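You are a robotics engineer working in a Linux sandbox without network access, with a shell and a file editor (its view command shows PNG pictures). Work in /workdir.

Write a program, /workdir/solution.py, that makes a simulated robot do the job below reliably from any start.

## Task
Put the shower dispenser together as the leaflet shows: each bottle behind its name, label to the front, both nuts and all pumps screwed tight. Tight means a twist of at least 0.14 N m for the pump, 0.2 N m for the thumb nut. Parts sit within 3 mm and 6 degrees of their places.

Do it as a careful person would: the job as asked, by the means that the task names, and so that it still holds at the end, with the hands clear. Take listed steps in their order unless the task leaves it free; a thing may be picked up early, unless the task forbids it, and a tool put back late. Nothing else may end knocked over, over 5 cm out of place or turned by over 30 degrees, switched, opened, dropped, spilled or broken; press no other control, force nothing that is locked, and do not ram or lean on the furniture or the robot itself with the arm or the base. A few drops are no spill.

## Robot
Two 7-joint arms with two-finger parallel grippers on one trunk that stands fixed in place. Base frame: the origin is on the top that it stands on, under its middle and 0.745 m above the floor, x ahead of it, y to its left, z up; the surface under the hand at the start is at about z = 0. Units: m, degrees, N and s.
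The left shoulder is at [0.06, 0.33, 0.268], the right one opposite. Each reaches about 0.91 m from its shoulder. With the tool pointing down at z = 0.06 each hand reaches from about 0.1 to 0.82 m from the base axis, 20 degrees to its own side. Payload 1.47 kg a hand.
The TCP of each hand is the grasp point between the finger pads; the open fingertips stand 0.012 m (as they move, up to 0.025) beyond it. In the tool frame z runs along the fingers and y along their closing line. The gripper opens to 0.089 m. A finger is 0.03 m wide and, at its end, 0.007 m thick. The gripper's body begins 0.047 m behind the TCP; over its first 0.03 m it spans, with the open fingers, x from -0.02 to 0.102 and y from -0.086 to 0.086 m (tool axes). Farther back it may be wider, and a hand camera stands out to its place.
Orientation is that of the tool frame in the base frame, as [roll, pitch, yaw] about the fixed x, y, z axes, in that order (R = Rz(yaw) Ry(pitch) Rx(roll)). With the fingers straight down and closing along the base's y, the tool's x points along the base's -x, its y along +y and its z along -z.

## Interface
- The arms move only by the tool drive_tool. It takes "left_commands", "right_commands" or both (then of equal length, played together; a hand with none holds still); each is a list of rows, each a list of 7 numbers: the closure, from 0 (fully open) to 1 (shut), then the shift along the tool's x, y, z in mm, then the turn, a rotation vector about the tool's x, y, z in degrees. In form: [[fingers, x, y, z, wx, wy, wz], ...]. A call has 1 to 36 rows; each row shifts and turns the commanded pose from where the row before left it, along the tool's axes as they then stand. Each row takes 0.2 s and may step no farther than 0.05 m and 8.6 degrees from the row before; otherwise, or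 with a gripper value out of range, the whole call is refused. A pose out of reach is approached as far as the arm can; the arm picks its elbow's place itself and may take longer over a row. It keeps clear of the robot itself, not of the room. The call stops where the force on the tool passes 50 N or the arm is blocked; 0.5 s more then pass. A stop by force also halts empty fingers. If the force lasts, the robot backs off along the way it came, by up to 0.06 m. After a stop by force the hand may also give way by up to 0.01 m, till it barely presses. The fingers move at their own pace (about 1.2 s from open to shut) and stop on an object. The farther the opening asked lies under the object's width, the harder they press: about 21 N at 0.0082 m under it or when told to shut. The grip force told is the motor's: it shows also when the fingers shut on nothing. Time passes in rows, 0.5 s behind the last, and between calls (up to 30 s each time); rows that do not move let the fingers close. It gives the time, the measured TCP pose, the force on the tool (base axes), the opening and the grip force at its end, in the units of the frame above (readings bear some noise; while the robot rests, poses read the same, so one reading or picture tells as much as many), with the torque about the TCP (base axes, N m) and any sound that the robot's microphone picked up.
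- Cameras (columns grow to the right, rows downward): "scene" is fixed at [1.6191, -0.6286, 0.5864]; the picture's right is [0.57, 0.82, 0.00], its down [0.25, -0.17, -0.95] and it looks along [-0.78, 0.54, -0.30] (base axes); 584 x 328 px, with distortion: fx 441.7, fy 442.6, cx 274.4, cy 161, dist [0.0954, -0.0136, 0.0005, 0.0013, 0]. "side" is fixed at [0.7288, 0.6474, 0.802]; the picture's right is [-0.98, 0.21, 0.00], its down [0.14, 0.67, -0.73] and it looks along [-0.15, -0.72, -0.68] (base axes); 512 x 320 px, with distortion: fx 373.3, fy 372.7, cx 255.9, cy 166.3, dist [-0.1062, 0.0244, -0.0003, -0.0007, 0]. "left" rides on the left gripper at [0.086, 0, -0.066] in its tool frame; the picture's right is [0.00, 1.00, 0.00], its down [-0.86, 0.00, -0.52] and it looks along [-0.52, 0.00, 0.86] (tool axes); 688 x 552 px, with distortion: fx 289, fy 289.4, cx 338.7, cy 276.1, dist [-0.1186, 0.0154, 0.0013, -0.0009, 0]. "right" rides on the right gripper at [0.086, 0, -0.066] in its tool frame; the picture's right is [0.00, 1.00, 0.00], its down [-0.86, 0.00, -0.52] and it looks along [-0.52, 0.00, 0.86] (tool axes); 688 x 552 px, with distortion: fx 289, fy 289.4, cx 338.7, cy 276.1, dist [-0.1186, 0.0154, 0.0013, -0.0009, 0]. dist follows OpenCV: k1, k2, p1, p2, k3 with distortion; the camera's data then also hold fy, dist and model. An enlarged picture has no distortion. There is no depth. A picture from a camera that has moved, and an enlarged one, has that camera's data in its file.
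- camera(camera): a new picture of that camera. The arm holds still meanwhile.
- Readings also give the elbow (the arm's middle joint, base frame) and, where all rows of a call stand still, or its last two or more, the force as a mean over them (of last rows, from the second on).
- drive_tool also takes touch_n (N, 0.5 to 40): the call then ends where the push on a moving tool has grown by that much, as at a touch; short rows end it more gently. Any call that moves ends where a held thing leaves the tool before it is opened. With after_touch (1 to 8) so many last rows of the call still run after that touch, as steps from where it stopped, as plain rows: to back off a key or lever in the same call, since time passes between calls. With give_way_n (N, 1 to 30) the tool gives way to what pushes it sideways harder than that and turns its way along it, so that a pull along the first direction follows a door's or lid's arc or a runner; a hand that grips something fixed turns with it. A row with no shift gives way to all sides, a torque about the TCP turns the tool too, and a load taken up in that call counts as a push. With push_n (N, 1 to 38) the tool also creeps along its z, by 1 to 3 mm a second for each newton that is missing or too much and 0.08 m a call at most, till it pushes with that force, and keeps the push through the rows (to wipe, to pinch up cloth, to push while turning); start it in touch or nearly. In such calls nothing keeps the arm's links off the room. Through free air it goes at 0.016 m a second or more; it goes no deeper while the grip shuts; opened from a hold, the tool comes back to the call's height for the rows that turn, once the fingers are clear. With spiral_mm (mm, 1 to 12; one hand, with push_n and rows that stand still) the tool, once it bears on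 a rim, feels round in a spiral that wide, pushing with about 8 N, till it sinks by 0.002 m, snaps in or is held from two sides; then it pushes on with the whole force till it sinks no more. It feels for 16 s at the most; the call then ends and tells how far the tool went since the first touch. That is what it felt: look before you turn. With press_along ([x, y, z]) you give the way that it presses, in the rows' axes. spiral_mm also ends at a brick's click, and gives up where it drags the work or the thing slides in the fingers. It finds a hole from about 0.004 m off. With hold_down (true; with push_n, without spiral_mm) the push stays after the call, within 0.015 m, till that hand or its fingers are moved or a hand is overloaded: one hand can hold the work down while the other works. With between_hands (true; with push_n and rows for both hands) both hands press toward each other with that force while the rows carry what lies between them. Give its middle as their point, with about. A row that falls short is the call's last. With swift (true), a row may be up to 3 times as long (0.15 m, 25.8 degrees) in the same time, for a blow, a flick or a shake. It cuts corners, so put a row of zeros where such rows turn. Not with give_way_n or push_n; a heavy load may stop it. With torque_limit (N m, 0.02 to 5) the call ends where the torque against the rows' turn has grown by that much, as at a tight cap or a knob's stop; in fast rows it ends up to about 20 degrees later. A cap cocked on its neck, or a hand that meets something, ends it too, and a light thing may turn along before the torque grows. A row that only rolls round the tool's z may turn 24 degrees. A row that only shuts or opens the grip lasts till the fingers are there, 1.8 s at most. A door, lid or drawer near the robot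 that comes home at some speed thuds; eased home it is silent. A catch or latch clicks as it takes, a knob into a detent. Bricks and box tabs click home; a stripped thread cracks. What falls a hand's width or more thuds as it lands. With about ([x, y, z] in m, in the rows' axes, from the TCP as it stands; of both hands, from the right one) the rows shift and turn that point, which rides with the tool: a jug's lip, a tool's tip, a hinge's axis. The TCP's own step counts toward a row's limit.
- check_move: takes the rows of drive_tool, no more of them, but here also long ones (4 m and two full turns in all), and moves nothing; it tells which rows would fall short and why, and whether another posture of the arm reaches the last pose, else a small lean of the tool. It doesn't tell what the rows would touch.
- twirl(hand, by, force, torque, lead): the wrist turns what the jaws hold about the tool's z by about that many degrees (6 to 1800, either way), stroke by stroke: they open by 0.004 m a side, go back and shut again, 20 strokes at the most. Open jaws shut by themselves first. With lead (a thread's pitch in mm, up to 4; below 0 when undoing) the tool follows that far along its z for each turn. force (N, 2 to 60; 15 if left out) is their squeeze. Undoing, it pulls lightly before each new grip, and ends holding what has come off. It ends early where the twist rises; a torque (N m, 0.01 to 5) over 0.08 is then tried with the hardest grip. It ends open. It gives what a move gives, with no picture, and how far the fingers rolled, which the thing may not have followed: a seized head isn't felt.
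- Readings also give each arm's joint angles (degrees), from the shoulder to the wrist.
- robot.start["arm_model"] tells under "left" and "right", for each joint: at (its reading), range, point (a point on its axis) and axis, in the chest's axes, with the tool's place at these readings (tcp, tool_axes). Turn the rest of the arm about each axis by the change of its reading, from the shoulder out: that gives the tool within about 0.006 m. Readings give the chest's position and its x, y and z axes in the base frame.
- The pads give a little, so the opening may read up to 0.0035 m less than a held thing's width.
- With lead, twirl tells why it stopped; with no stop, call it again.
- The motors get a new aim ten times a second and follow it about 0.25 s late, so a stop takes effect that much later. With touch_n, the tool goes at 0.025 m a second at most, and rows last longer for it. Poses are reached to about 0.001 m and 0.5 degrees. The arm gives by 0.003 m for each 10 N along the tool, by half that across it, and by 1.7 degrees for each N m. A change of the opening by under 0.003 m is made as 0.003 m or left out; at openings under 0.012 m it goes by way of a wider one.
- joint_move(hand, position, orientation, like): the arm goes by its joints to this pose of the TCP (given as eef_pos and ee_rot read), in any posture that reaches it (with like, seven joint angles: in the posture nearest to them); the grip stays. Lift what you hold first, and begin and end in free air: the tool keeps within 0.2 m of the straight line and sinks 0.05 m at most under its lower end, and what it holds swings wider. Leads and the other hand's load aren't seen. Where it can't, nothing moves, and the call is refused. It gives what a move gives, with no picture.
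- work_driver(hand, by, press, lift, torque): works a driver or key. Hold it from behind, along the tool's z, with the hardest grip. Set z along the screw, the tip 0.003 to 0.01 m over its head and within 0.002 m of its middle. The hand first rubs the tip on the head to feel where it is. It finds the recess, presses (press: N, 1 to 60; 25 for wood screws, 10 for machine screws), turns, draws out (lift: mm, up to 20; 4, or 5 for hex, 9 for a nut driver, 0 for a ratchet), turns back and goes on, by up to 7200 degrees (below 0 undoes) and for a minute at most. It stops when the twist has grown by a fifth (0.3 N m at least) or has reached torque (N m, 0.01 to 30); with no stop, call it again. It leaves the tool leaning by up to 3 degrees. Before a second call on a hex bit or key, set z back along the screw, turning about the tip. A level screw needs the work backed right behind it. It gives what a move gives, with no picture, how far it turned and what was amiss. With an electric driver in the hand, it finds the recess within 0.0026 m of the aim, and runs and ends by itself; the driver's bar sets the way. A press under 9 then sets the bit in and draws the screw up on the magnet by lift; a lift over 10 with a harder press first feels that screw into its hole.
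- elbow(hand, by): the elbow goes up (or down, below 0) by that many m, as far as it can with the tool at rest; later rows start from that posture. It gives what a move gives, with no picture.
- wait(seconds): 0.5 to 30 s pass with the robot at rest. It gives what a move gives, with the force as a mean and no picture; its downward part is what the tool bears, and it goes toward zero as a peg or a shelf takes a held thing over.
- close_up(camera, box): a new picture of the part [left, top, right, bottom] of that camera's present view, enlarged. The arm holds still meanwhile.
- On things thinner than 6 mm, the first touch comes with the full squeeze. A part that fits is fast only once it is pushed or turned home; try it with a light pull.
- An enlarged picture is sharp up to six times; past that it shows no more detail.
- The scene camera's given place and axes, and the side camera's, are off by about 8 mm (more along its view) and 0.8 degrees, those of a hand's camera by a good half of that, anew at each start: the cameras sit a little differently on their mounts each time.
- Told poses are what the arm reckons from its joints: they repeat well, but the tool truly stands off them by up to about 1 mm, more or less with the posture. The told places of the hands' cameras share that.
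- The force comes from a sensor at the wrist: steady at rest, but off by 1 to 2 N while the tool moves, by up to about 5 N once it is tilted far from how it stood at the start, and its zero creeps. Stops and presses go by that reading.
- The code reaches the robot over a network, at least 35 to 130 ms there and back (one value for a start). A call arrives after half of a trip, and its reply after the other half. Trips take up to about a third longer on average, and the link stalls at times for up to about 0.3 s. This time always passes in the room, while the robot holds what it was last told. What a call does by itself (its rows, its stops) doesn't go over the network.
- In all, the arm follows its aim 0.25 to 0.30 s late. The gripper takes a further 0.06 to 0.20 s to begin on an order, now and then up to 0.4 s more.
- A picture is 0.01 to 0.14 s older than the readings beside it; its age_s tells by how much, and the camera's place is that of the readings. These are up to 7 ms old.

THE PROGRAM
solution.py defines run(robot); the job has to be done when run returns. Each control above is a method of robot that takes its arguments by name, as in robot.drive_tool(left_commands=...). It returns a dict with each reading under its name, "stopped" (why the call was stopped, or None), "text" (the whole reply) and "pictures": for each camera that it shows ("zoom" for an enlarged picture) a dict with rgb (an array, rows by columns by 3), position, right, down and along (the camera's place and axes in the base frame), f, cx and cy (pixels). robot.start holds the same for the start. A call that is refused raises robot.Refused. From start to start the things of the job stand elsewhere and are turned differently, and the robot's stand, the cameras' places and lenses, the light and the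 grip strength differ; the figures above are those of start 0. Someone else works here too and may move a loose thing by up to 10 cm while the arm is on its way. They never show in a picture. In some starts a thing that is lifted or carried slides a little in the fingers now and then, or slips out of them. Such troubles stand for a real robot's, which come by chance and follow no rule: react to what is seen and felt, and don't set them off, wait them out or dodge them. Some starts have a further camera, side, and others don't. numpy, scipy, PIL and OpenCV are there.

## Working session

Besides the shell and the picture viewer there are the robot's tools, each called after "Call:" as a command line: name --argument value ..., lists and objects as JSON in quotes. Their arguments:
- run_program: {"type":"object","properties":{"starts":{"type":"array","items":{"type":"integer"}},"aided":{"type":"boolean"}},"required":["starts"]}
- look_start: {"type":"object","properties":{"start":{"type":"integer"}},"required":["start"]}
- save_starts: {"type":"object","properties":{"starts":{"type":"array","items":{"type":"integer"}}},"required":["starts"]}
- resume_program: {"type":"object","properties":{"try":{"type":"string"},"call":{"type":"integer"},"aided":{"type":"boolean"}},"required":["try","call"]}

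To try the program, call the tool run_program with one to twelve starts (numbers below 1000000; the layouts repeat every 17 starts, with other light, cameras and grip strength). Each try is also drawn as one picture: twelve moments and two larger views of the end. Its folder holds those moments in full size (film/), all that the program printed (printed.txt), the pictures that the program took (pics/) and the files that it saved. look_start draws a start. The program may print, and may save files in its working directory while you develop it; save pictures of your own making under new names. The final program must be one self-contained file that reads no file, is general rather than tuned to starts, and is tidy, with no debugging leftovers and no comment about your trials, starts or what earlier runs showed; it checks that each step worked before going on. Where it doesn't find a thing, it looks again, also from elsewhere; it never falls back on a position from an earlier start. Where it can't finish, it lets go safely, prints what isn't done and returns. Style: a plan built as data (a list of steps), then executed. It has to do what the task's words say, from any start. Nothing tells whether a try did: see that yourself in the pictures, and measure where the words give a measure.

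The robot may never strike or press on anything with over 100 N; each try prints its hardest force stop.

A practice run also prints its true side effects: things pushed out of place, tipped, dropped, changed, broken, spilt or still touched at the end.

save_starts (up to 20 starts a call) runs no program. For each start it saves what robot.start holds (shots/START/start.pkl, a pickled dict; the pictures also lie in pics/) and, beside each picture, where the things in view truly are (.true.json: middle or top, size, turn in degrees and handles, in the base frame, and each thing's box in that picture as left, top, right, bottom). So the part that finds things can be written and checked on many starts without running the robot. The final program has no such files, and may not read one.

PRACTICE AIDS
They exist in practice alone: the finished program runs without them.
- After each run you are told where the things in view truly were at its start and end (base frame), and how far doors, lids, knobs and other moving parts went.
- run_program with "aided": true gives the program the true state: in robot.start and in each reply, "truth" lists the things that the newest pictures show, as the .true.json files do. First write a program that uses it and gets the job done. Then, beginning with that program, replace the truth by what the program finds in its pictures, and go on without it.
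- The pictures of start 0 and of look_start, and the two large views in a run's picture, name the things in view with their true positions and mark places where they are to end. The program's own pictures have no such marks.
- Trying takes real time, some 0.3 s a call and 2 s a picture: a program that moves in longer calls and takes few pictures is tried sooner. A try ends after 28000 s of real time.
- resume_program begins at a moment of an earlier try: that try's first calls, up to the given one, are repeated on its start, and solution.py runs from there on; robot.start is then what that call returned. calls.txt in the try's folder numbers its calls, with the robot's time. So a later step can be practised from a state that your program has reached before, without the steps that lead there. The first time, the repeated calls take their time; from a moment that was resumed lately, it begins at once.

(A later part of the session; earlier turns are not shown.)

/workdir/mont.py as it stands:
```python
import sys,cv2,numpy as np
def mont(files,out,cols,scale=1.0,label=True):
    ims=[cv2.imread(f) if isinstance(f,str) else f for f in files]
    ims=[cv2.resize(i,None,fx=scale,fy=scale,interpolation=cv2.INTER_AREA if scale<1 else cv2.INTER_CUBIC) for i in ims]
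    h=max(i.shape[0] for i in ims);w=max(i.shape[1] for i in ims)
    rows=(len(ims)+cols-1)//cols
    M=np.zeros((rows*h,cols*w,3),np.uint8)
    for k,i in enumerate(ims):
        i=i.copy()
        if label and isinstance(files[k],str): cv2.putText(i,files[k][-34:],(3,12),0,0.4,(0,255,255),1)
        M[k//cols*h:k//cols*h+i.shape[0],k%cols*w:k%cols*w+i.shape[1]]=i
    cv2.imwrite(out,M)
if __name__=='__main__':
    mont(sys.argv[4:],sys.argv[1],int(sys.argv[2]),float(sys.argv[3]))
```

Call:
run_program --starts '[185,186,187,188,189,190,191,192,193]'

```text
start 185: the program ran to its end; ended at 866 s after 423 calls; force stops 0; side effects: none; picture: runs/069_start185/film.png
truly, at the start (base frame, m): shampoo bottle middle [0.671, -0.161, 0.075], turned 141.0 degrees; shower gel bottle middle [0.566, -0.184, 0.075], turned 127.0 degrees; hand soap bottle middle [0.775, -0.138, 0.075], turned 139.0 degrees; locking bar middle [0.555, 0.089, 0.024], turned 135.0 degrees; pump middle [0.345, 0.27, 0.091], turned -135.0 degrees; pump middle [0.292, 0.217, 0.091], turned -135.0 degrees; pump middle [0.239, 0.164, 0.091], turned -135.0 degrees; thumb nut middle [0.429, 0.225, 0.017], turned 180.0 degrees; thumb nut middle [0.361, 0.163, 0.017], turned 135.0 degrees; shower dispenser leaflet middle [0.271, -0.186, 0.076], turned 135.0 degrees; beige work board middle [0.488, 0.021, 0.061], turned 135.0 degrees; dispenser holder middle [0.456, -0.011, 0.077], turned 135.0 degrees
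truly, at the end (base frame, m): shampoo bottle middle [0.506, -0.06, 0.087], turned 133.0 degrees; shower gel bottle middle [0.457, -0.01, 0.087], turned 133.0 degrees; hand soap bottle middle [0.407, 0.039, 0.087], turned 133.0 degrees; locking bar middle [0.458, -0.011, 0.129], turned 135.0 degrees; pump middle [0.412, 0.044, 0.11], turned 137.0 degrees; pump middle [0.462, -0.005, 0.11], turned 135.0 degrees; pump middle [0.511, -0.055, 0.11], turned 136.0 degrees; thumb nut middle [0.543, -0.097, 0.14], turned 129.0 degrees; thumb nut middle [0.37, 0.076, 0.14], turned 134.0 degrees; shower dispenser leaflet middle [0.271, -0.186, 0.076], turned 135.0 degrees
The dispenser is put together.

start 186: the program ran to its end; ended at 888 s after 430 calls; force stops 0; side effects: none; picture: runs/069_start186/film.png
truly, at the start (base frame, m): shampoo bottle middle [0.56, -0.338, 0.075], turned 96.0 degrees; shower gel bottle middle [0.47, -0.28, 0.075], turned 82.0 degrees; hand soap bottle middle [0.647, -0.358, 0.075], turned 171.0 degrees; locking bar middle [0.655, -0.08, 0.024], turned 90.0 degrees; pump middle [0.635, 0.197, 0.091], turned -180.0 degrees; pump middle [0.56, 0.197, 0.091], turned -180.0 degrees; pump middle [0.485, 0.197, 0.091], turned -180.0 degrees; thumb nut middle [0.642, 0.092, 0.017], turned -142.0 degrees; thumb nut middle [0.572, 0.091, 0.017], turned 90.0 degrees; shower dispenser leaflet middle [0.229, -0.043, 0.133], turned 86.0 degrees; dispenser holder middle [0.515, -0.08, 0.077], turned 90.0 degrees; beige work board middle [0.56, -0.08, 0.061], turned 90.0 degrees
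truly, at the end (base frame, m): shampoo bottle middle [0.516, -0.15, 0.087], turned 88.0 degrees; shower gel bottle middle [0.516, -0.08, 0.087], turned 88.0 degrees; hand soap bottle middle [0.516, -0.01, 0.087], turned 88.0 degrees; locking bar middle [0.515, -0.081, 0.129], turned 90.0 degrees; pump middle [0.523, -0.01, 0.11], turned 90.0 degrees; pump middle [0.523, -0.08, 0.11], turned 87.0 degrees; pump middle [0.523, -0.15, 0.11], turned 91.0 degrees; thumb nut middle [0.516, 0.042, 0.14], turned -143.0 degrees; thumb nut middle [0.515, -0.202, 0.14], turned 79.0 degrees
The dispenser is put together.

start 187: the program ran to its end; ended at 1026 s after 527 calls; force stops 0; side effects: none; picture: runs/069_start187/film.png
truly, at the start (base frame, m): shampoo bottle middle [0.56, -0.288, 0.075], turned 96.0 degrees; shower gel bottle middle [0.47, -0.23, 0.075], turned 82.0 degrees; hand soap bottle middle [0.642, -0.324, 0.075], turned 167.0 degrees; locking bar middle [0.655, -0.03, 0.024], turned 90.0 degrees; pump middle [0.635, 0.247, 0.091], turned -180.0 degrees; pump middle [0.56, 0.247, 0.091], turned -180.0 degrees; pump middle [0.485, 0.247, 0.091], turned -180.0 degrees; thumb nut middle [0.65, 0.16, 0.017], turned 90.0 degrees; thumb nut middle [0.57, 0.16, 0.017], turned 90.0 degrees; shower dispenser leaflet middle [0.235, 0.001, 0.133], turned 105.0 degrees; dispenser holder middle [0.515, -0.03, 0.077], turned 90.0 degrees; beige work board middle [0.56, -0.03, 0.061], turned 90.0 degrees
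truly, at the end (base frame, m): shampoo bottle middle [0.514, -0.1, 0.087], turned 88.0 degrees; shower gel bottle middle [0.514, -0.03, 0.087], turned 88.0 degrees; hand soap bottle middle [0.514, 0.04, 0.087], turned 88.0 degrees; locking bar middle [0.514, -0.029, 0.129], turned 90.0 degrees; pump middle [0.522, 0.04, 0.11], turned 90.0 degrees; pump middle [0.522, -0.03, 0.11], turned 91.0 degrees; pump middle [0.522, -0.1, 0.11], turned 90.0 degrees; thumb nut middle [0.514, -0.152, 0.14], turned -19.0 degrees; thumb nut middle [0.514, 0.092, 0.14], turned 61.0 degrees
stand the hand soap bottle behind its name: the right hand did not arrive (stopped in row 4 (right hand): the held thing left the tool; the commanded pose is now the measured one)
set thumb nut 2 on its thread: the fingers did not close on the thumb nut 2
The dispenser is put together.

start 188: the program ran to its end; ended at 901 s after 441 calls; force stops 0; side effects: none; picture: runs/069_start188/film.png
truly, at the start (base frame, m): shampoo bottle middle [0.56, -0.188, 0.075], turned 96.0 degrees; shower gel bottle middle [0.47, -0.13, 0.075], turned 82.0 degrees; hand soap bottle middle [0.65, -0.246, 0.075], turned 94.0 degrees; locking bar middle [0.655, 0.07, 0.024], turned 90.0 degrees; pump middle [0.635, 0.347, 0.091], turned -180.0 degrees; pump middle [0.56, 0.347, 0.091], turned -180.0 degrees; pump middle [0.485, 0.347, 0.091], turned -180.0 degrees; thumb nut middle [0.631, 0.269, 0.017], turned -164.0 degrees; thumb nut middle [0.553, 0.275, 0.017], turned -91.0 degrees; shower dispenser leaflet middle [0.271, 0.178, 0.133], turned 98.0 degrees; dispenser holder middle [0.515, 0.07, 0.077], turned 90.0 degrees; beige work board middle [0.56, 0.07, 0.061],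 turned 90.0 degrees
truly, at the end (base frame, m): shampoo bottle middle [0.516, 0.0, 0.087], turned 88.0 degrees; shower gel bottle middle [0.516, 0.07, 0.087], turned 88.0 degrees; hand soap bottle middle [0.516, 0.14, 0.087], turned 88.0 degrees; locking bar middle [0.517, 0.07, 0.129], turned 90.0 degrees; pump middle [0.523, 0.14, 0.11], turned 89.0 degrees; pump middle [0.523, 0.07, 0.11], turned 91.0 degrees; pump middle [0.523, 0.0, 0.11], turned 91.0 degrees; thumb nut middle [0.516, -0.052, 0.14], turned -127.0 degrees; thumb nut middle [0.516, 0.192, 0.14], turned -45.0 degrees; shower dispenser leaflet middle [0.271, 0.178, 0.133], turned 98.0 degrees
The dispenser is put together.

start 189: the program ran to its end; ended at 951 s after 453 calls; force stops 0; side effects: none; picture: runs/069_start189/film.png
truly, at the start (base frame, m): shampoo bottle middle [0.576, -0.176, 0.075], turned 31.0 degrees; shower gel bottle middle [0.47, -0.13, 0.075], turned 82.0 degrees; hand soap bottle middle [0.666, -0.239, 0.075], turned -76.0 degrees; locking bar middle [0.655, 0.07, 0.024], turned 90.0 degrees; pump middle [0.635, 0.347, 0.091], turned -180.0 degrees; pump middle [0.56, 0.347, 0.091], turned -180.0 degrees; pump middle [0.485, 0.347, 0.091], turned -180.0 degrees; thumb nut middle [0.65, 0.26, 0.017], turned 90.0 degrees; thumb nut middle [0.578, 0.267, 0.017], turned 37.0 degrees
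truly, at the end (base frame, m): shampoo bottle middle [0.515, 0.0, 0.087], turned 88.0 degrees; shower gel bottle middle [0.515, 0.07, 0.087], turned 88.0 degrees; hand soap bottle middle [0.515, 0.14, 0.087], turned 88.0 degrees; locking bar middle [0.515, 0.07, 0.129], turned 90.0 degrees; pump middle [0.522, 0.14, 0.11], turned 93.0 degrees; pump middle [0.522, 0.07, 0.11], turned 92.0 degrees; pump middle [0.522, 0.0, 0.11], turned 93.0 degrees; thumb nut middle [0.515, -0.052, 0.14], turned 77.0 degrees; thumb nut middle [0.515, 0.192, 0.14], turned 99.0 degrees; shower dispenser leaflet middle [0.233, 0.099, 0.133], turned 89.0 degrees
The dispenser is put together.

start 190: the program ran to its end; ended at 880 s after 427 calls; force stops 0; side effects: none; picture: runs/069_start190/film.png
truly, at the start (base frame, m): shampoo bottle middle [0.56, -0.288, 0.075], turned 96.0 degrees; shower gel bottle middle [0.483, -0.245, 0.075], turned -31.0 degrees; hand soap bottle middle [0.637, -0.327, 0.075], turned -9.0 degrees; locking bar middle [0.655, -0.03, 0.024], turned 90.0 degrees; pump middle [0.635, 0.247, 0.091], turned -180.0 degrees; pump middle [0.56, 0.247, 0.091], turned -180.0 degrees; pump middle [0.485, 0.247, 0.091], turned -180.0 degrees; thumb nut middle [0.618, 0.149, 0.017], turned -155.0 degrees; thumb nut middle [0.57, 0.16, 0.017], turned 90.0 degrees; shower dispenser leaflet middle [0.22, -0.016, 0.133], turned 84.0 degrees; dispenser holder middle [0.515, -0.03, 0.077], turned 90.0 degrees; beige work board middle [0.56, -0.03, 0.061], turned 90.0 degrees
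truly, at the end (base frame, m): shampoo bottle middle [0.515, -0.1, 0.087], turned 88.0 degrees; shower gel bottle middle [0.515, -0.03, 0.087], turned 88.0 degrees; hand soap bottle middle [0.515, 0.04, 0.087], turned 88.0 degrees; locking bar middle [0.514, -0.031, 0.129], turned 90.0 degrees; pump middle [0.522, 0.04, 0.11], turned 93.0 degrees; pump middle [0.522, -0.03, 0.11], turned 91.0 degrees; pump middle [0.522, -0.1, 0.11], turned 91.0 degrees; thumb nut middle [0.515, -0.152, 0.14], turned 120.0 degrees; thumb nut middle [0.515, 0.092, 0.14], turned 140.0 degrees
The dispenser is put together.

start 191: the program ran to its end; ended at 957 s after 464 calls; force stops 0; side effects: none; picture: runs/069_start191/film.png
truly, at the start (base frame, m): shampoo bottle middle [0.56, -0.288, 0.075], turned 96.0 degrees; shower gel bottle middle [0.47, -0.23, 0.075], turned 82.0 degrees; hand soap bottle middle [0.65, -0.346, 0.075], turned 94.0 degrees; locking bar middle [0.655, -0.03, 0.024], turned 90.0 degrees; pump middle [0.635, 0.247, 0.091], turned -180.0 degrees; pump middle [0.56, 0.247, 0.091], turned -180.0 degrees; pump middle [0.485, 0.247, 0.091], turned -180.0 degrees; thumb nut middle [0.662, 0.148, 0.017], turned -32.0 degrees; thumb nut middle [0.57, 0.16, 0.017], turned 90.0 degrees; shower dispenser leaflet middle [0.223, 0.019, 0.133], turned 86.0 degrees; dispenser holder middle [0.515, -0.03, 0.077], turned 90.0 degrees; beige work board middle [0.56, -0.03, 0.061], turned 90.0 degrees
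truly, at the end (base frame, m): shampoo bottle middle [0.515, -0.1, 0.087], turned 88.0 degrees; shower gel bottle middle [0.515, -0.03, 0.087], turned 88.0 degrees; hand soap bottle middle [0.515, 0.04, 0.087], turned 88.0 degrees; locking bar middle [0.516, -0.031, 0.129], turned 90.0 degrees; pump middle [0.523, 0.04, 0.11], turned 90.0 degrees; pump middle [0.523, -0.03, 0.11], turned 91.0 degrees; pump middle [0.522, -0.1, 0.11], turned 90.0 degrees; thumb nut middle [0.515, -0.152, 0.14], turned -49.0 degrees; thumb nut middle [0.516, 0.092, 0.14], turned 100.0 degrees; shower dispenser leaflet middle [0.223, 0.019, 0.133], turned 86.0 degrees
set thumb nut 1 on its thread: the fingers did not close on the thumb nut 1
The dispenser is put together.

start 192: the program ran to its end; ended at 826 s after 404 calls; force stops 0; side effects: none; picture: runs/069_start192/film.png
truly, at the start (base frame, m): shampoo bottle middle [0.574, -0.177, 0.075], turned 158.0 degrees; shower gel bottle middle [0.47, -0.13, 0.075], turned 82.0 degrees; hand soap bottle middle [0.658, -0.232, 0.075], turned 104.0 degrees; locking bar middle [0.655, 0.07, 0.024], turned 90.0 degrees; pump middle [0.635, 0.347, 0.091], turned -180.0 degrees; pump middle [0.56, 0.347, 0.091], turned -180.0 degrees; pump middle [0.485, 0.347, 0.091], turned -180.0 degrees; thumb nut middle [0.65, 0.26, 0.017], turned 90.0 degrees; thumb nut middle [0.57, 0.26, 0.017], turned 90.0 degrees; shower dispenser leaflet middle [0.261, 0.136, 0.133], turned 94.0 degrees; dispenser holder middle [0.515, 0.07, 0.077], turned 90.0 degrees; beige work board middle [0.56, 0.07, 0.061], turned 90.0 degrees
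truly, at the end (base frame, m): shampoo bottle middle [0.515, 0.0, 0.087], turned 88.0 degrees; shower gel bottle middle [0.515, 0.07, 0.087], turned 88.0 degrees; hand soap bottle middle [0.515, 0.14, 0.087], turned 88.0 degrees; locking bar middle [0.515, 0.07, 0.129], turned 90.0 degrees; pump middle [0.522, 0.14, 0.11], turned 91.0 degrees; pump middle [0.522, 0.07, 0.11], turned 92.0 degrees; pump middle [0.522, 0.0, 0.11], turned 91.0 degrees; thumb nut middle [0.515, -0.052, 0.14], turned 74.0 degrees; thumb nut middle [0.515, 0.192, 0.14], turned 94.0 degrees; shower dispenser leaflet middle [0.261, 0.136, 0.133], turned 94.0 degrees
The dispenser is put together.

start 193: the program ran to its end; ended at 1010 s after 504 calls; force stops 0; side effects: none; picture: runs/069_start193/film.png
truly, at the start (base frame, m): shampoo bottle middle [0.263, -0.175, 0.075], turned 51.0 degrees; shower gel bottle middle [0.221, -0.064, 0.075], turned 56.0 degrees; hand soap bottle middle [0.286, -0.28, 0.075], turned 49.0 degrees; locking bar middle [0.513, -0.06, 0.024], turned 45.0 degrees; pump middle [0.695, 0.15, 0.091], turned 135.0 degrees; pump middle [0.642, 0.203, 0.091], turned 135.0 degrees; pump middle [0.588, 0.256, 0.091], turned 135.0 degrees; thumb nut middle [0.644, 0.093, 0.017], turned 11.0 degrees; thumb nut middle [0.587, 0.134, 0.017], turned 45.0 degrees; shower dispenser leaflet middle [0.269, 0.297, 0.133], turned 67.0 degrees; dispenser holder middle [0.414, 0.039, 0.077], turned 45.0 degrees; beige work board middle [0.445, 0.007, 0.061], turned 45.0 degrees
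truly, at the end (base frame, m): shampoo bottle middle [0.364, -0.01, 0.087], turned 43.0 degrees; shower gel bottle middle [0.414, 0.039, 0.087], turned 43.0 degrees; hand soap bottle middle [0.463, 0.089, 0.087], turned 43.0 degrees; locking bar middle [0.413, 0.039, 0.129], turned 45.0 degrees; pump middle [0.468, 0.083, 0.11], turned 45.0 degrees; pump middle [0.419, 0.034, 0.11], turned 47.0 degrees; pump middle [0.37, -0.015, 0.11], turned 46.0 degrees; thumb nut middle [0.5, 0.125, 0.14], turned 112.0 degrees; thumb nut middle [0.327, -0.047, 0.14], turned 34.0 degrees; shower dispenser leaflet middle [0.269, 0.297, 0.133], turned 67.0 degrees
set thumb nut 1 on its thread: the fingers did not close on the thumb nut 1
The dispenser is put together.
```

```bash
cd /workdir; for r in 067_start183 069_start187 069_start191 069_start193; do echo $r; ls runs/$r/pics | grep png | sed 's/.png//; s/_left/l/; s/_right/r/; s/_zoom/z/' | awk '$1+0>120 && $1+0<330' | tr '\n' ' '; echo; done
```

```text
067_start183
123r 130r 139r 146l 153l 158l 165r 210r 217l 224l 227l 230l 234l 237l 238z 241l 242z 245l 246z 249l 250z 255l 261l 267l 269l 315l 319l 326l 
069_start187
123r 128r 135r 141r 145r 152r 158r 164l 171l 176l 183r 232r 238l 245l 249l 252l 255l 258l 259z 262l 263z 266l 267z 271l 272z 277l 284l 290l 294l 297l 300l 303l 304z 307l 308z 311l 312z 315l 316z 321l 327l 
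069_start191
124r 131r 137r 143l 151l 155l 158l 161l 164l 165z 169l 170z 173l 174z 177l 178z 183l 189l 199l 205r 250r 257l 263l 268l 270l 317l 321l 328l 
069_start193
124r 129r 135r 141r 149l 156l 160l 163l 166l 169l 170z 174l 175z 178l 179z 182l 183z 188l 195l 204r 208r 211r 214r 217r 218z 221r 222z 225r 226z 230r 231z 235r 242r 247r 249r 293r 300l 306l 311l 313l 
```

```bash
cd /workdir && python3 - <<'EOF'
import cv2
from mont import mont
ims=[]
for r,ks in (('067_start183',('217_left','224_left','227_left','255_left')),('069_start187',('238_left','245_left','277_left','290_left')),('069_start191',('143_left','151_left','155_left','183_left')),('069_start193',('149_left','156_left','188_left','204_right'))):
    for k in ks:
        i=cv2.imread(f'runs/{r}/pics/{k}.png')[40:400,140:540].copy(); cv2.putText(i,r[-3:]+' '+k,(3,14),0,0.5,(0,255,255),1); ims.append(i)
mont(ims,'v/miss.png',4,0.9)
EOF
```

```text
(no output)
```

View /workdir/v/miss.png

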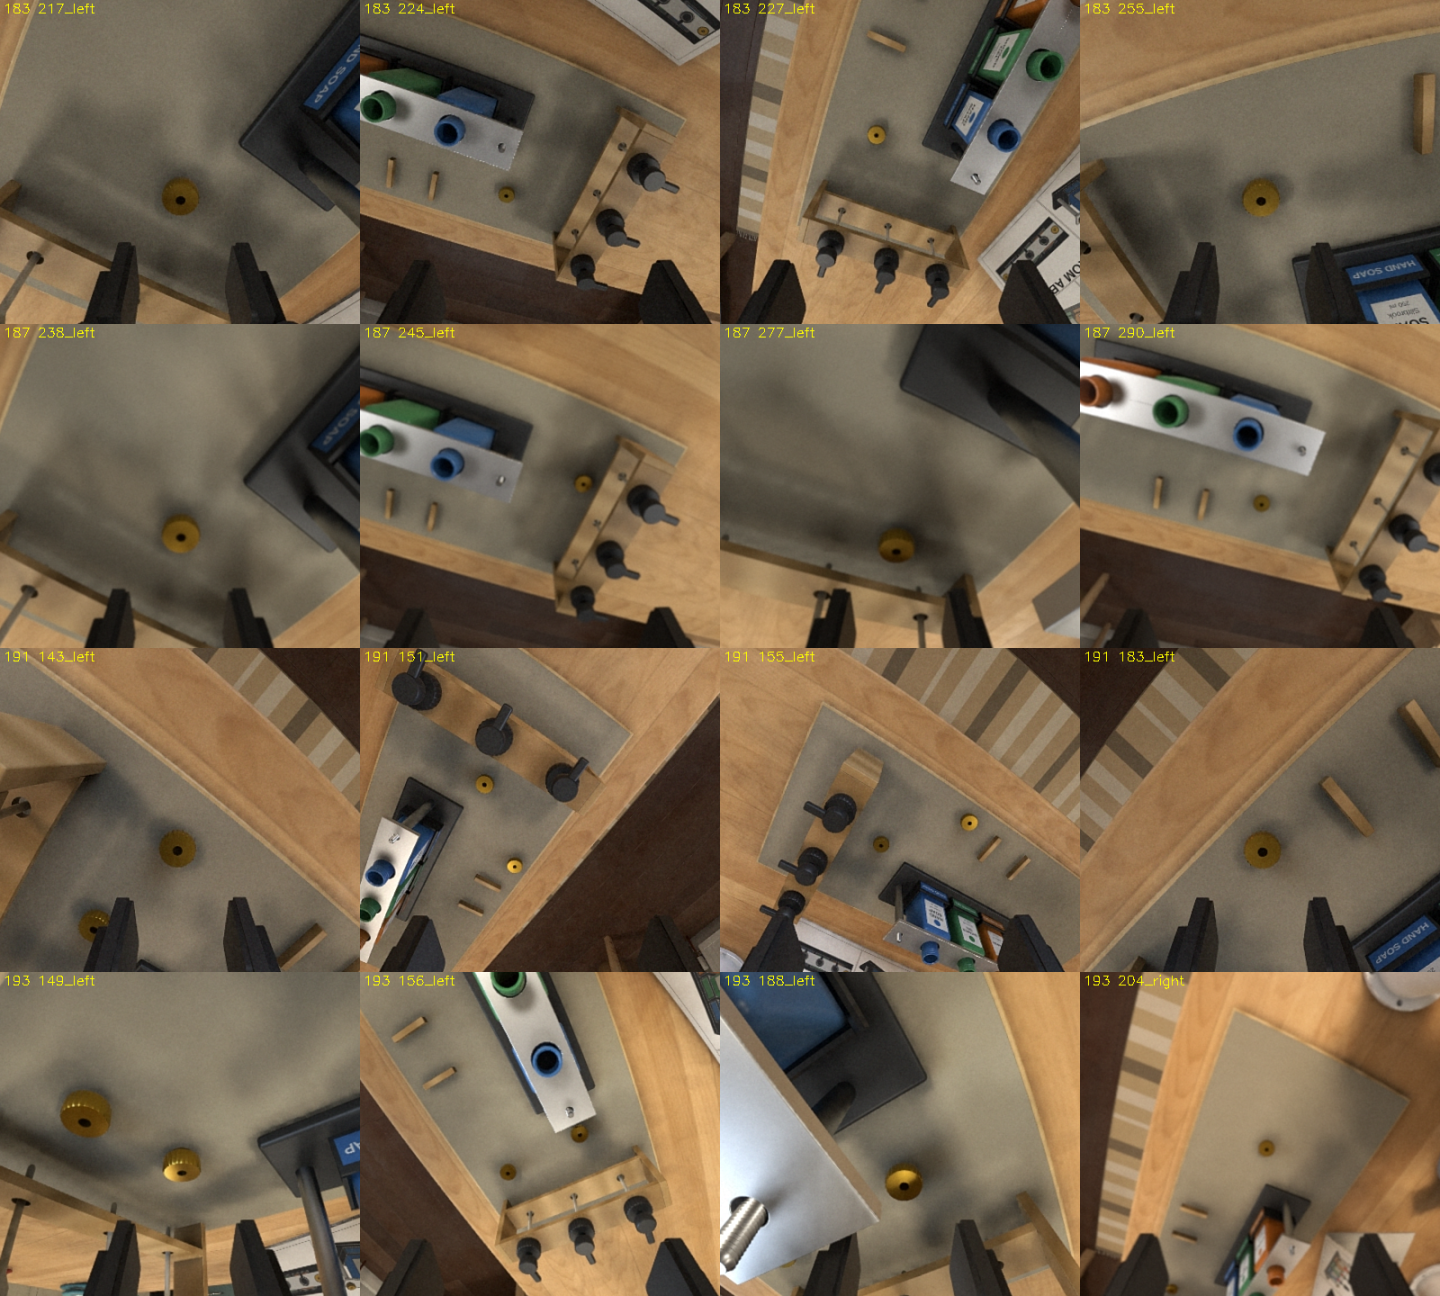

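Call:
run_program --starts '[194,195,196,197,198,199,200,201]'

```text
start 194: the program ran to its end; ended at 870 s after 412 calls; force stops 0; side effects: none; picture: runs/070_start194/film.png
truly, at the start (base frame, m): shampoo bottle middle [0.56, -0.238, 0.075], turned 96.0 degrees; shower gel bottle middle [0.47, -0.18, 0.075], turned 82.0 degrees; hand soap bottle middle [0.635, -0.255, 0.075], turned 107.0 degrees; locking bar middle [0.655, 0.02, 0.024], turned 90.0 degrees; pump middle [0.635, 0.297, 0.091], turned -180.0 degrees; pump middle [0.56, 0.297, 0.091], turned -180.0 degrees; pump middle [0.485, 0.297, 0.091], turned -180.0 degrees; thumb nut middle [0.65, 0.21, 0.017], turned 90.0 degrees; thumb nut middle [0.57, 0.21, 0.017], turned 90.0 degrees; shower dispenser leaflet middle [0.204, 0.009, 0.133], turned 92.0 degrees; dispenser holder middle [0.515, 0.02, 0.077], turned 90.0 degrees; beige work board middle [0.56, 0.02, 0.061], turned 90.0 degrees
truly, at the end (base frame, m): shampoo bottle middle [0.515, -0.05, 0.087], turned 88.0 degrees; shower gel bottle middle [0.515, 0.02, 0.087], turned 88.0 degrees; hand soap bottle middle [0.515, 0.09, 0.087], turned 88.0 degrees; locking bar middle [0.516, 0.019, 0.129], turned 90.0 degrees; pump middle [0.523, 0.09, 0.11], turned 93.0 degrees; pump middle [0.523, 0.02, 0.11], turned 92.0 degrees; pump middle [0.523, -0.05, 0.11], turned 92.0 degrees; thumb nut middle [0.516, -0.102, 0.14], turned 76.0 degrees; thumb nut middle [0.515, 0.142, 0.14], turned 109.0 degrees
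The dispenser is put together.

start 195: the program ran to its end; ended at 870 s after 424 calls; force stops 0; side effects: none; picture: runs/070_start195/film.png
truly, at the start (base frame, m): shampoo bottle middle [0.56, -0.288, 0.075], turned 96.0 degrees; shower gel bottle middle [0.47, -0.23, 0.075], turned 82.0 degrees; hand soap bottle middle [0.655, -0.363, 0.075], turned -168.0 degrees; locking bar middle [0.655, -0.03, 0.024], turned 90.0 degrees; pump middle [0.635, 0.247, 0.091], turned -180.0 degrees; pump middle [0.56, 0.247, 0.091], turned -180.0 degrees; pump middle [0.485, 0.247, 0.091], turned -180.0 degrees; thumb nut middle [0.65, 0.16, 0.017], turned 90.0 degrees; thumb nut middle [0.57, 0.16, 0.017], turned 90.0 degrees; shower dispenser leaflet middle [0.218, 0.013, 0.133], turned 94.0 degrees; dispenser holder middle [0.515, -0.03, 0.077], turned 90.0 degrees; beige work board middle [0.56, -0.03, 0.061], turned 90.0 degrees
truly, at the end (base frame, m): shampoo bottle middle [0.515, -0.1, 0.087], turned 88.0 degrees; shower gel bottle middle [0.515, -0.03, 0.087], turned 88.0 degrees; hand soap bottle middle [0.515, 0.04, 0.087], turned 88.0 degrees; locking bar middle [0.514, -0.03, 0.129], turned 90.0 degrees; pump middle [0.522, 0.04, 0.11], turned 92.0 degrees; pump middle [0.522, -0.03, 0.11], turned 92.0 degrees; pump middle [0.522, -0.1, 0.11], turned 92.0 degrees; thumb nut middle [0.515, -0.152, 0.14], turned -19.0 degrees; thumb nut middle [0.515, 0.092, 0.14], turned 101.0 degrees; shower dispenser leaflet middle [0.218, 0.013, 0.133], turned 94.0 degrees
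The dispenser is put together.

start 196: the program ran to its end; ended at 872 s after 410 calls; force stops 0; side effects: none; picture: runs/070_start196/film.png
truly, at the start (base frame, m): shampoo bottle middle [0.51, -0.238, 0.075], turned 96.0 degrees; shower gel bottle middle [0.42, -0.18, 0.075], turned 82.0 degrees; hand soap bottle middle [0.6, -0.296, 0.075], turned 94.0 degrees; locking bar middle [0.605, 0.02, 0.024], turned 90.0 degrees; pump middle [0.585, 0.297, 0.091], turned -180.0 degrees; pump middle [0.51, 0.297, 0.091], turned -180.0 degrees; pump middle [0.435, 0.297, 0.091], turned -180.0 degrees; thumb nut middle [0.6, 0.21, 0.017], turned 90.0 degrees; thumb nut middle [0.52, 0.21, 0.017], turned 90.0 degrees; shower dispenser leaflet middle [0.197, 0.035, 0.133], turned 94.0 degrees; dispenser holder middle [0.465, 0.02, 0.077], turned 90.0 degrees; beige work board middle [0.51, 0.02, 0.061], turned 90.0 degrees
truly, at the end (base frame, m): shampoo bottle middle [0.465, -0.05, 0.087], turned 88.0 degrees; shower gel bottle middle [0.465, 0.02, 0.087], turned 88.0 degrees; hand soap bottle middle [0.465, 0.09, 0.087], turned 88.0 degrees; locking bar middle [0.465, 0.019, 0.129], turned 90.0 degrees; pump middle [0.472, 0.091, 0.11], turned 94.0 degrees; pump middle [0.472, 0.02, 0.11], turned 93.0 degrees; pump middle [0.473, -0.05, 0.11], turned 90.0 degrees; thumb nut middle [0.465, -0.102, 0.14], turned 60.0 degrees; thumb nut middle [0.465, 0.142, 0.14], turned 142.0 degrees; shower dispenser leaflet middle [0.199, 0.036, 0.133], turned 93.0 degrees
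The dispenser is put together.

start 197: the program ran to its end; ended at 940 s after 467 calls; force stops 0; side effects: none; picture: runs/070_start197/film.png
truly, at the start (base frame, m): shampoo bottle middle [0.517, -0.303, 0.075], turned -30.0 degrees; shower gel bottle middle [0.42, -0.23, 0.075], turned 82.0 degrees; hand soap bottle middle [0.614, -0.325, 0.075], turned -132.0 degrees; locking bar middle [0.605, -0.03, 0.024], turned 90.0 degrees; pump middle [0.585, 0.247, 0.091], turned -180.0 degrees; pump middle [0.51, 0.247, 0.091], turned -180.0 degrees; pump middle [0.435, 0.247, 0.091], turned -180.0 degrees; thumb nut middle [0.597, 0.179, 0.017], turned 99.0 degrees; thumb nut middle [0.538, 0.163, 0.017], turned 162.0 degrees; dispenser holder middle [0.465, -0.03, 0.077], turned 90.0 degrees; shower dispenser leaflet middle [0.193, 0.028, 0.133], turned 82.0 degrees; beige work board middle [0.51, -0.03, 0.061], turned 90.0 degrees
truly, at the end (base frame, m): shampoo bottle middle [0.465, -0.1, 0.087], turned 88.0 degrees; shower gel bottle middle [0.465, -0.03, 0.087], turned 88.0 degrees; hand soap bottle middle [0.465, 0.04, 0.087], turned 88.0 degrees; locking bar middle [0.465, -0.03, 0.129], turned 90.0 degrees; pump middle [0.473, 0.04, 0.11], turned 93.0 degrees; pump middle [0.473, -0.03, 0.11], turned 88.0 degrees; pump middle [0.473, -0.1, 0.11], turned 93.0 degrees; thumb nut middle [0.465, 0.092, 0.14], turned 116.0 degrees; thumb nut middle [0.465, -0.152, 0.14], turned -102.0 degrees; shower dispenser leaflet middle [0.193, 0.028, 0.133], turned 82.0 degrees
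set thumb nut 1 on its thread: the right hand did not arrive (stopped in row 6 (right hand): the held thing left the tool; the commanded pose is now the measured one)
The dispenser is put together.

start 198: the program ran to its end; ended at 890 s after 432 calls; force stops 0; side effects: none; picture: runs/070_start198/film.png
truly, at the start (base frame, m): shampoo bottle middle [0.542, -0.249, 0.075], turned 98.0 degrees; shower gel bottle middle [0.47, -0.18, 0.075], turned 82.0 degrees; hand soap bottle middle [0.666, -0.307, 0.075], turned 111.0 degrees; locking bar middle [0.655, 0.02, 0.024], turned 90.0 degrees; pump middle [0.635, 0.297, 0.091], turned -180.0 degrees; pump middle [0.56, 0.297, 0.091], turned -180.0 degrees; pump middle [0.485, 0.297, 0.091], turned -180.0 degrees; thumb nut middle [0.65, 0.21, 0.017], turned 90.0 degrees; thumb nut middle [0.57, 0.21, 0.017], turned 90.0 degrees; shower dispenser leaflet middle [0.259, 0.072, 0.133], turned 99.0 degrees; dispenser holder middle [0.515, 0.02, 0.077], turned 90.0 degrees; beige work board middle [0.56, 0.02, 0.061], turned 90.0 degrees
truly, at the end (base frame, m): shampoo bottle middle [0.515, -0.05, 0.087], turned 88.0 degrees; shower gel bottle middle [0.515, 0.02, 0.087], turned 88.0 degrees; hand soap bottle middle [0.515, 0.09, 0.087], turned 88.0 degrees; locking bar middle [0.515, 0.021, 0.129], turned 90.0 degrees; pump middle [0.522, 0.09, 0.11], turned 92.0 degrees; pump middle [0.522, 0.02, 0.11], turned 91.0 degrees; pump middle [0.522, -0.05, 0.11], turned 92.0 degrees; thumb nut middle [0.515, -0.102, 0.14], turned 74.0 degrees; thumb nut middle [0.515, 0.142, 0.14], turned 108.0 degrees; shower dispenser leaflet middle [0.259, 0.072, 0.133], turned 99.0 degrees
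stand the hand soap bottle behind its name: the right hand did not arrive (stopped in row 4 (right hand): the held thing left the tool; the commanded pose is now the measured one)
The dispenser is put together.

start 199: the program ran to its end; ended at 901 s after 425 calls; force stops 0; side effects: none; picture: runs/070_start199/film.png
truly, at the start (base frame, m): shampoo bottle middle [0.281, -0.181, 0.075], turned 78.0 degrees; shower gel bottle middle [0.243, -0.052, 0.075], turned 43.0 degrees; hand soap bottle middle [0.286, -0.28, 0.075], turned 49.0 degrees; locking bar middle [0.513, -0.06, 0.024], turned 45.0 degrees; pump middle [0.695, 0.15, 0.091], turned 135.0 degrees; pump middle [0.642, 0.203, 0.091], turned 135.0 degrees; pump middle [0.588, 0.256, 0.091], turned 135.0 degrees; thumb nut middle [0.643, 0.078, 0.017], turned 45.0 degrees; thumb nut middle [0.587, 0.134, 0.017], turned 45.0 degrees; shower dispenser leaflet middle [0.305, 0.327, 0.133], turned 42.0 degrees; dispenser holder middle [0.414, 0.039, 0.077], turned 45.0 degrees; beige work board middle [0.445, 0.007, 0.061], turned 45.0 degrees
truly, at the end (base frame, m): shampoo bottle middle [0.364, -0.011, 0.087], turned 43.0 degrees; shower gel bottle middle [0.414, 0.039, 0.087], turned 43.0 degrees; hand soap bottle middle [0.463, 0.088, 0.087], turned 43.0 degrees; locking bar middle [0.413, 0.038, 0.129], turned 45.0 degrees; pump middle [0.469, 0.083, 0.11], turned 48.0 degrees; pump middle [0.419, 0.034, 0.11], turned 47.0 degrees; pump middle [0.369, -0.016, 0.11], turned 46.0 degrees; thumb nut middle [0.5, 0.125, 0.14], turned 131.0 degrees; thumb nut middle [0.328, -0.048, 0.14], turned 76.0 degrees; shower dispenser leaflet middle [0.305, 0.327, 0.133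], turned 42.0 degrees
The dispenser is put together.

start 200: the program ran to its end; ended at 902 s after 432 calls; force stops 0; side effects: none; picture: runs/070_start200/film.png
truly, at the start (base frame, m): shampoo bottle middle [0.56, -0.288, 0.075], turned 96.0 degrees; shower gel bottle middle [0.47, -0.23, 0.075], turned 82.0 degrees; hand soap bottle middle [0.645, -0.315, 0.075], turned -92.0 degrees; locking bar middle [0.655, -0.03, 0.024], turned 90.0 degrees; pump middle [0.635, 0.247, 0.091], turned -180.0 degrees; pump middle [0.56, 0.247, 0.091], turned -180.0 degrees; pump middle [0.485, 0.247, 0.091], turned -180.0 degrees; thumb nut middle [0.658, 0.16, 0.017], turned 86.0 degrees; thumb nut middle [0.57, 0.16, 0.017], turned 90.0 degrees; shower dispenser leaflet middle [0.238, 0.081, 0.133], turned 83.0 degrees; dispenser holder middle [0.515, -0.03, 0.077], turned 90.0 degrees; beige work board middle [0.56, -0.03, 0.061], turned 90.0 degrees
truly, at the end (base frame, m): shampoo bottle middle [0.516, -0.1, 0.087], turned 88.0 degrees; shower gel bottle middle [0.515, -0.03, 0.087], turned 88.0 degrees; hand soap bottle middle [0.516, 0.04, 0.087], turned 88.0 degrees; locking bar middle [0.516, -0.029, 0.129], turned 90.0 degrees; pump middle [0.523, 0.04, 0.11], turned 91.0 degrees; pump middle [0.523, -0.03, 0.11], turned 90.0 degrees; pump middle [0.523, -0.1, 0.11], turned 88.0 degrees; thumb nut middle [0.516, -0.152, 0.14], turned -20.0 degrees; thumb nut middle [0.516, 0.092, 0.14], turned 145.0 degrees; shower dispenser leaflet middle [0.238, 0.081, 0.133], turned 83.0 degrees
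The dispenser is put together.

start 201: the program ran to its end; ended at 912 s after 437 calls; force stops 0; side effects: none; picture: runs/070_start201/film.png
truly, at the start (base frame, m): shampoo bottle middle [0.56, -0.288, 0.075], turned 96.0 degrees; shower gel bottle middle [0.47, -0.23, 0.075], turned 82.0 degrees; hand soap bottle middle [0.65, -0.346, 0.075], turned 94.0 degrees; locking bar middle [0.655, -0.03, 0.024], turned 90.0 degrees; pump middle [0.635, 0.247, 0.091], turned -180.0 degrees; pump middle [0.56, 0.247, 0.091], turned -180.0 degrees; pump middle [0.485, 0.247, 0.091], turned -180.0 degrees; thumb nut middle [0.65, 0.16, 0.017], turned 90.0 degrees; thumb nut middle [0.569, 0.142, 0.017], turned 69.0 degrees; dispenser holder middle [0.515, -0.03, 0.077], turned 90.0 degrees; shower dispenser leaflet middle [0.226, 0.042, 0.133], turned 95.0 degrees; beige work board middle [0.56, -0.03, 0.061], turned 90.0 degrees
truly, at the end (base frame, m): shampoo bottle middle [0.516, -0.1, 0.087], turned 88.0 degrees; shower gel bottle middle [0.515, -0.03, 0.087], turned 88.0 degrees; hand soap bottle middle [0.515, 0.04, 0.087], turned 88.0 degrees; locking bar middle [0.516, -0.03, 0.129], turned 90.0 degrees; pump middle [0.523, 0.04, 0.11], turned 90.0 degrees; pump middle [0.523, -0.03, 0.11], turned 90.0 degrees; pump middle [0.523, -0.1, 0.11], turned 91.0 degrees; thumb nut middle [0.515, 0.092, 0.14], turned 92.0 degrees; thumb nut middle [0.516, -0.152, 0.14], turned 71.0 degrees; shower dispenser leaflet middle [0.226, 0.042, 0.133], turned 95.0 degrees
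The dispenser is put together.
```

```bash
cd /workdir; md5sum solution.py final_v15.py runs/070_start201/solution.py; grep -l "left the tool" runs/06[679]_*/printed.txt runs/070_*/printed.txt | wc -l; grep -l "did not close" runs/06[679]_*/printed.txt runs/070_*/printed.txt | wc -l; python3 - <<'EOF'
import cv2,glob
from mont import mont
ims=[]
for d in sorted(glob.glob('runs/069_*')+glob.glob('runs/070_*')):
    f=sorted(glob.glob(d+'/pics/*.png'))[-1]
    i=cv2.imread(f)[240:440,190:490].copy(); cv2.putText(i,d[-3:],(3,14),0,0.5,(0,255,255),1); ims.append(i)
mont(ims,'v/ends15b.png',5,1.0)
EOF
```

```text
8f5526985b48ee7c1cfe28f585e5b8ce  solution.py
8f5526985b48ee7c1cfe28f585e5b8ce  final_v15.py
8f5526985b48ee7c1cfe28f585e5b8ce  runs/070_start201/solution.py
6
4
```

View /workdir/v/ends15b.png

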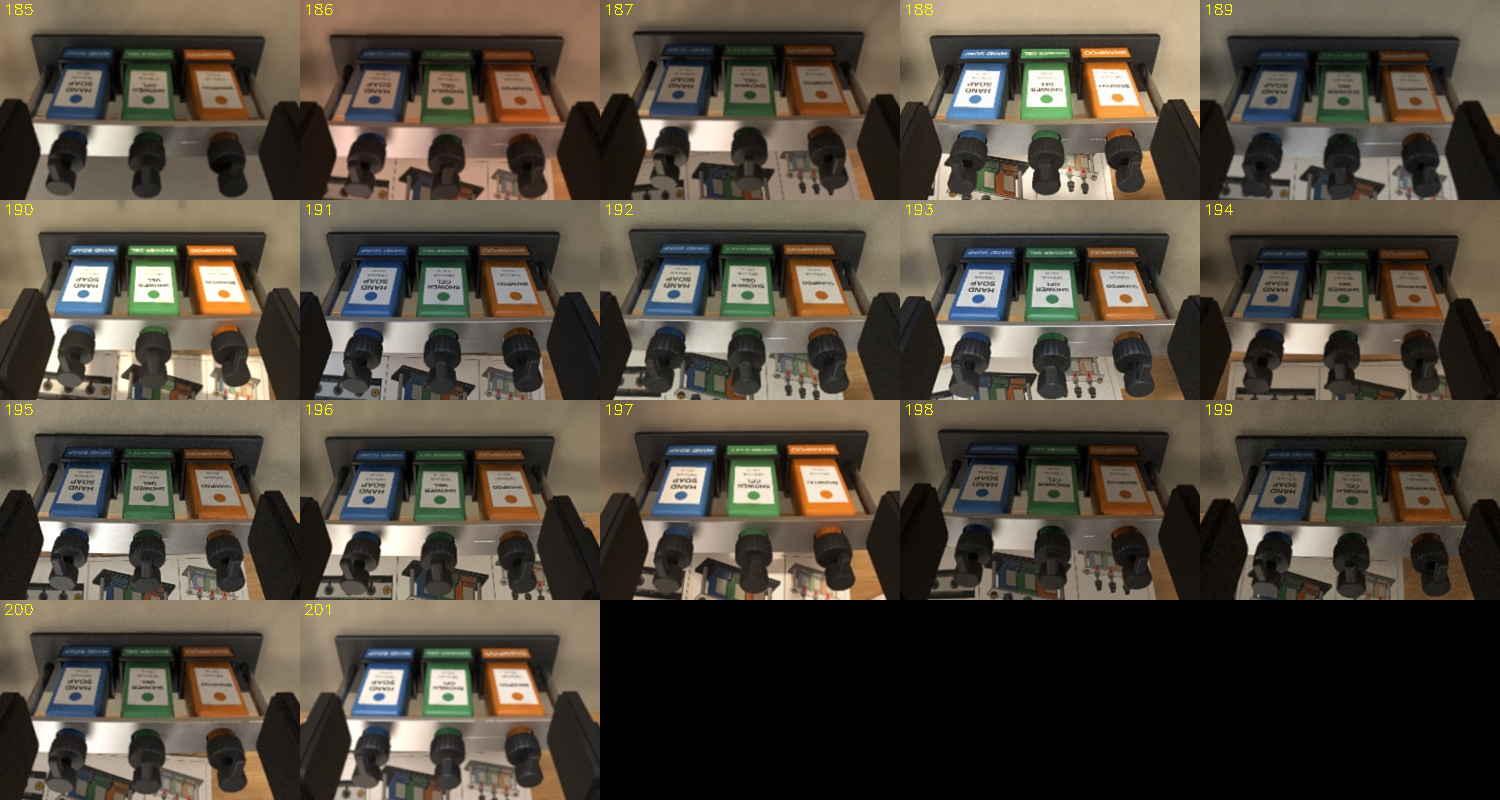

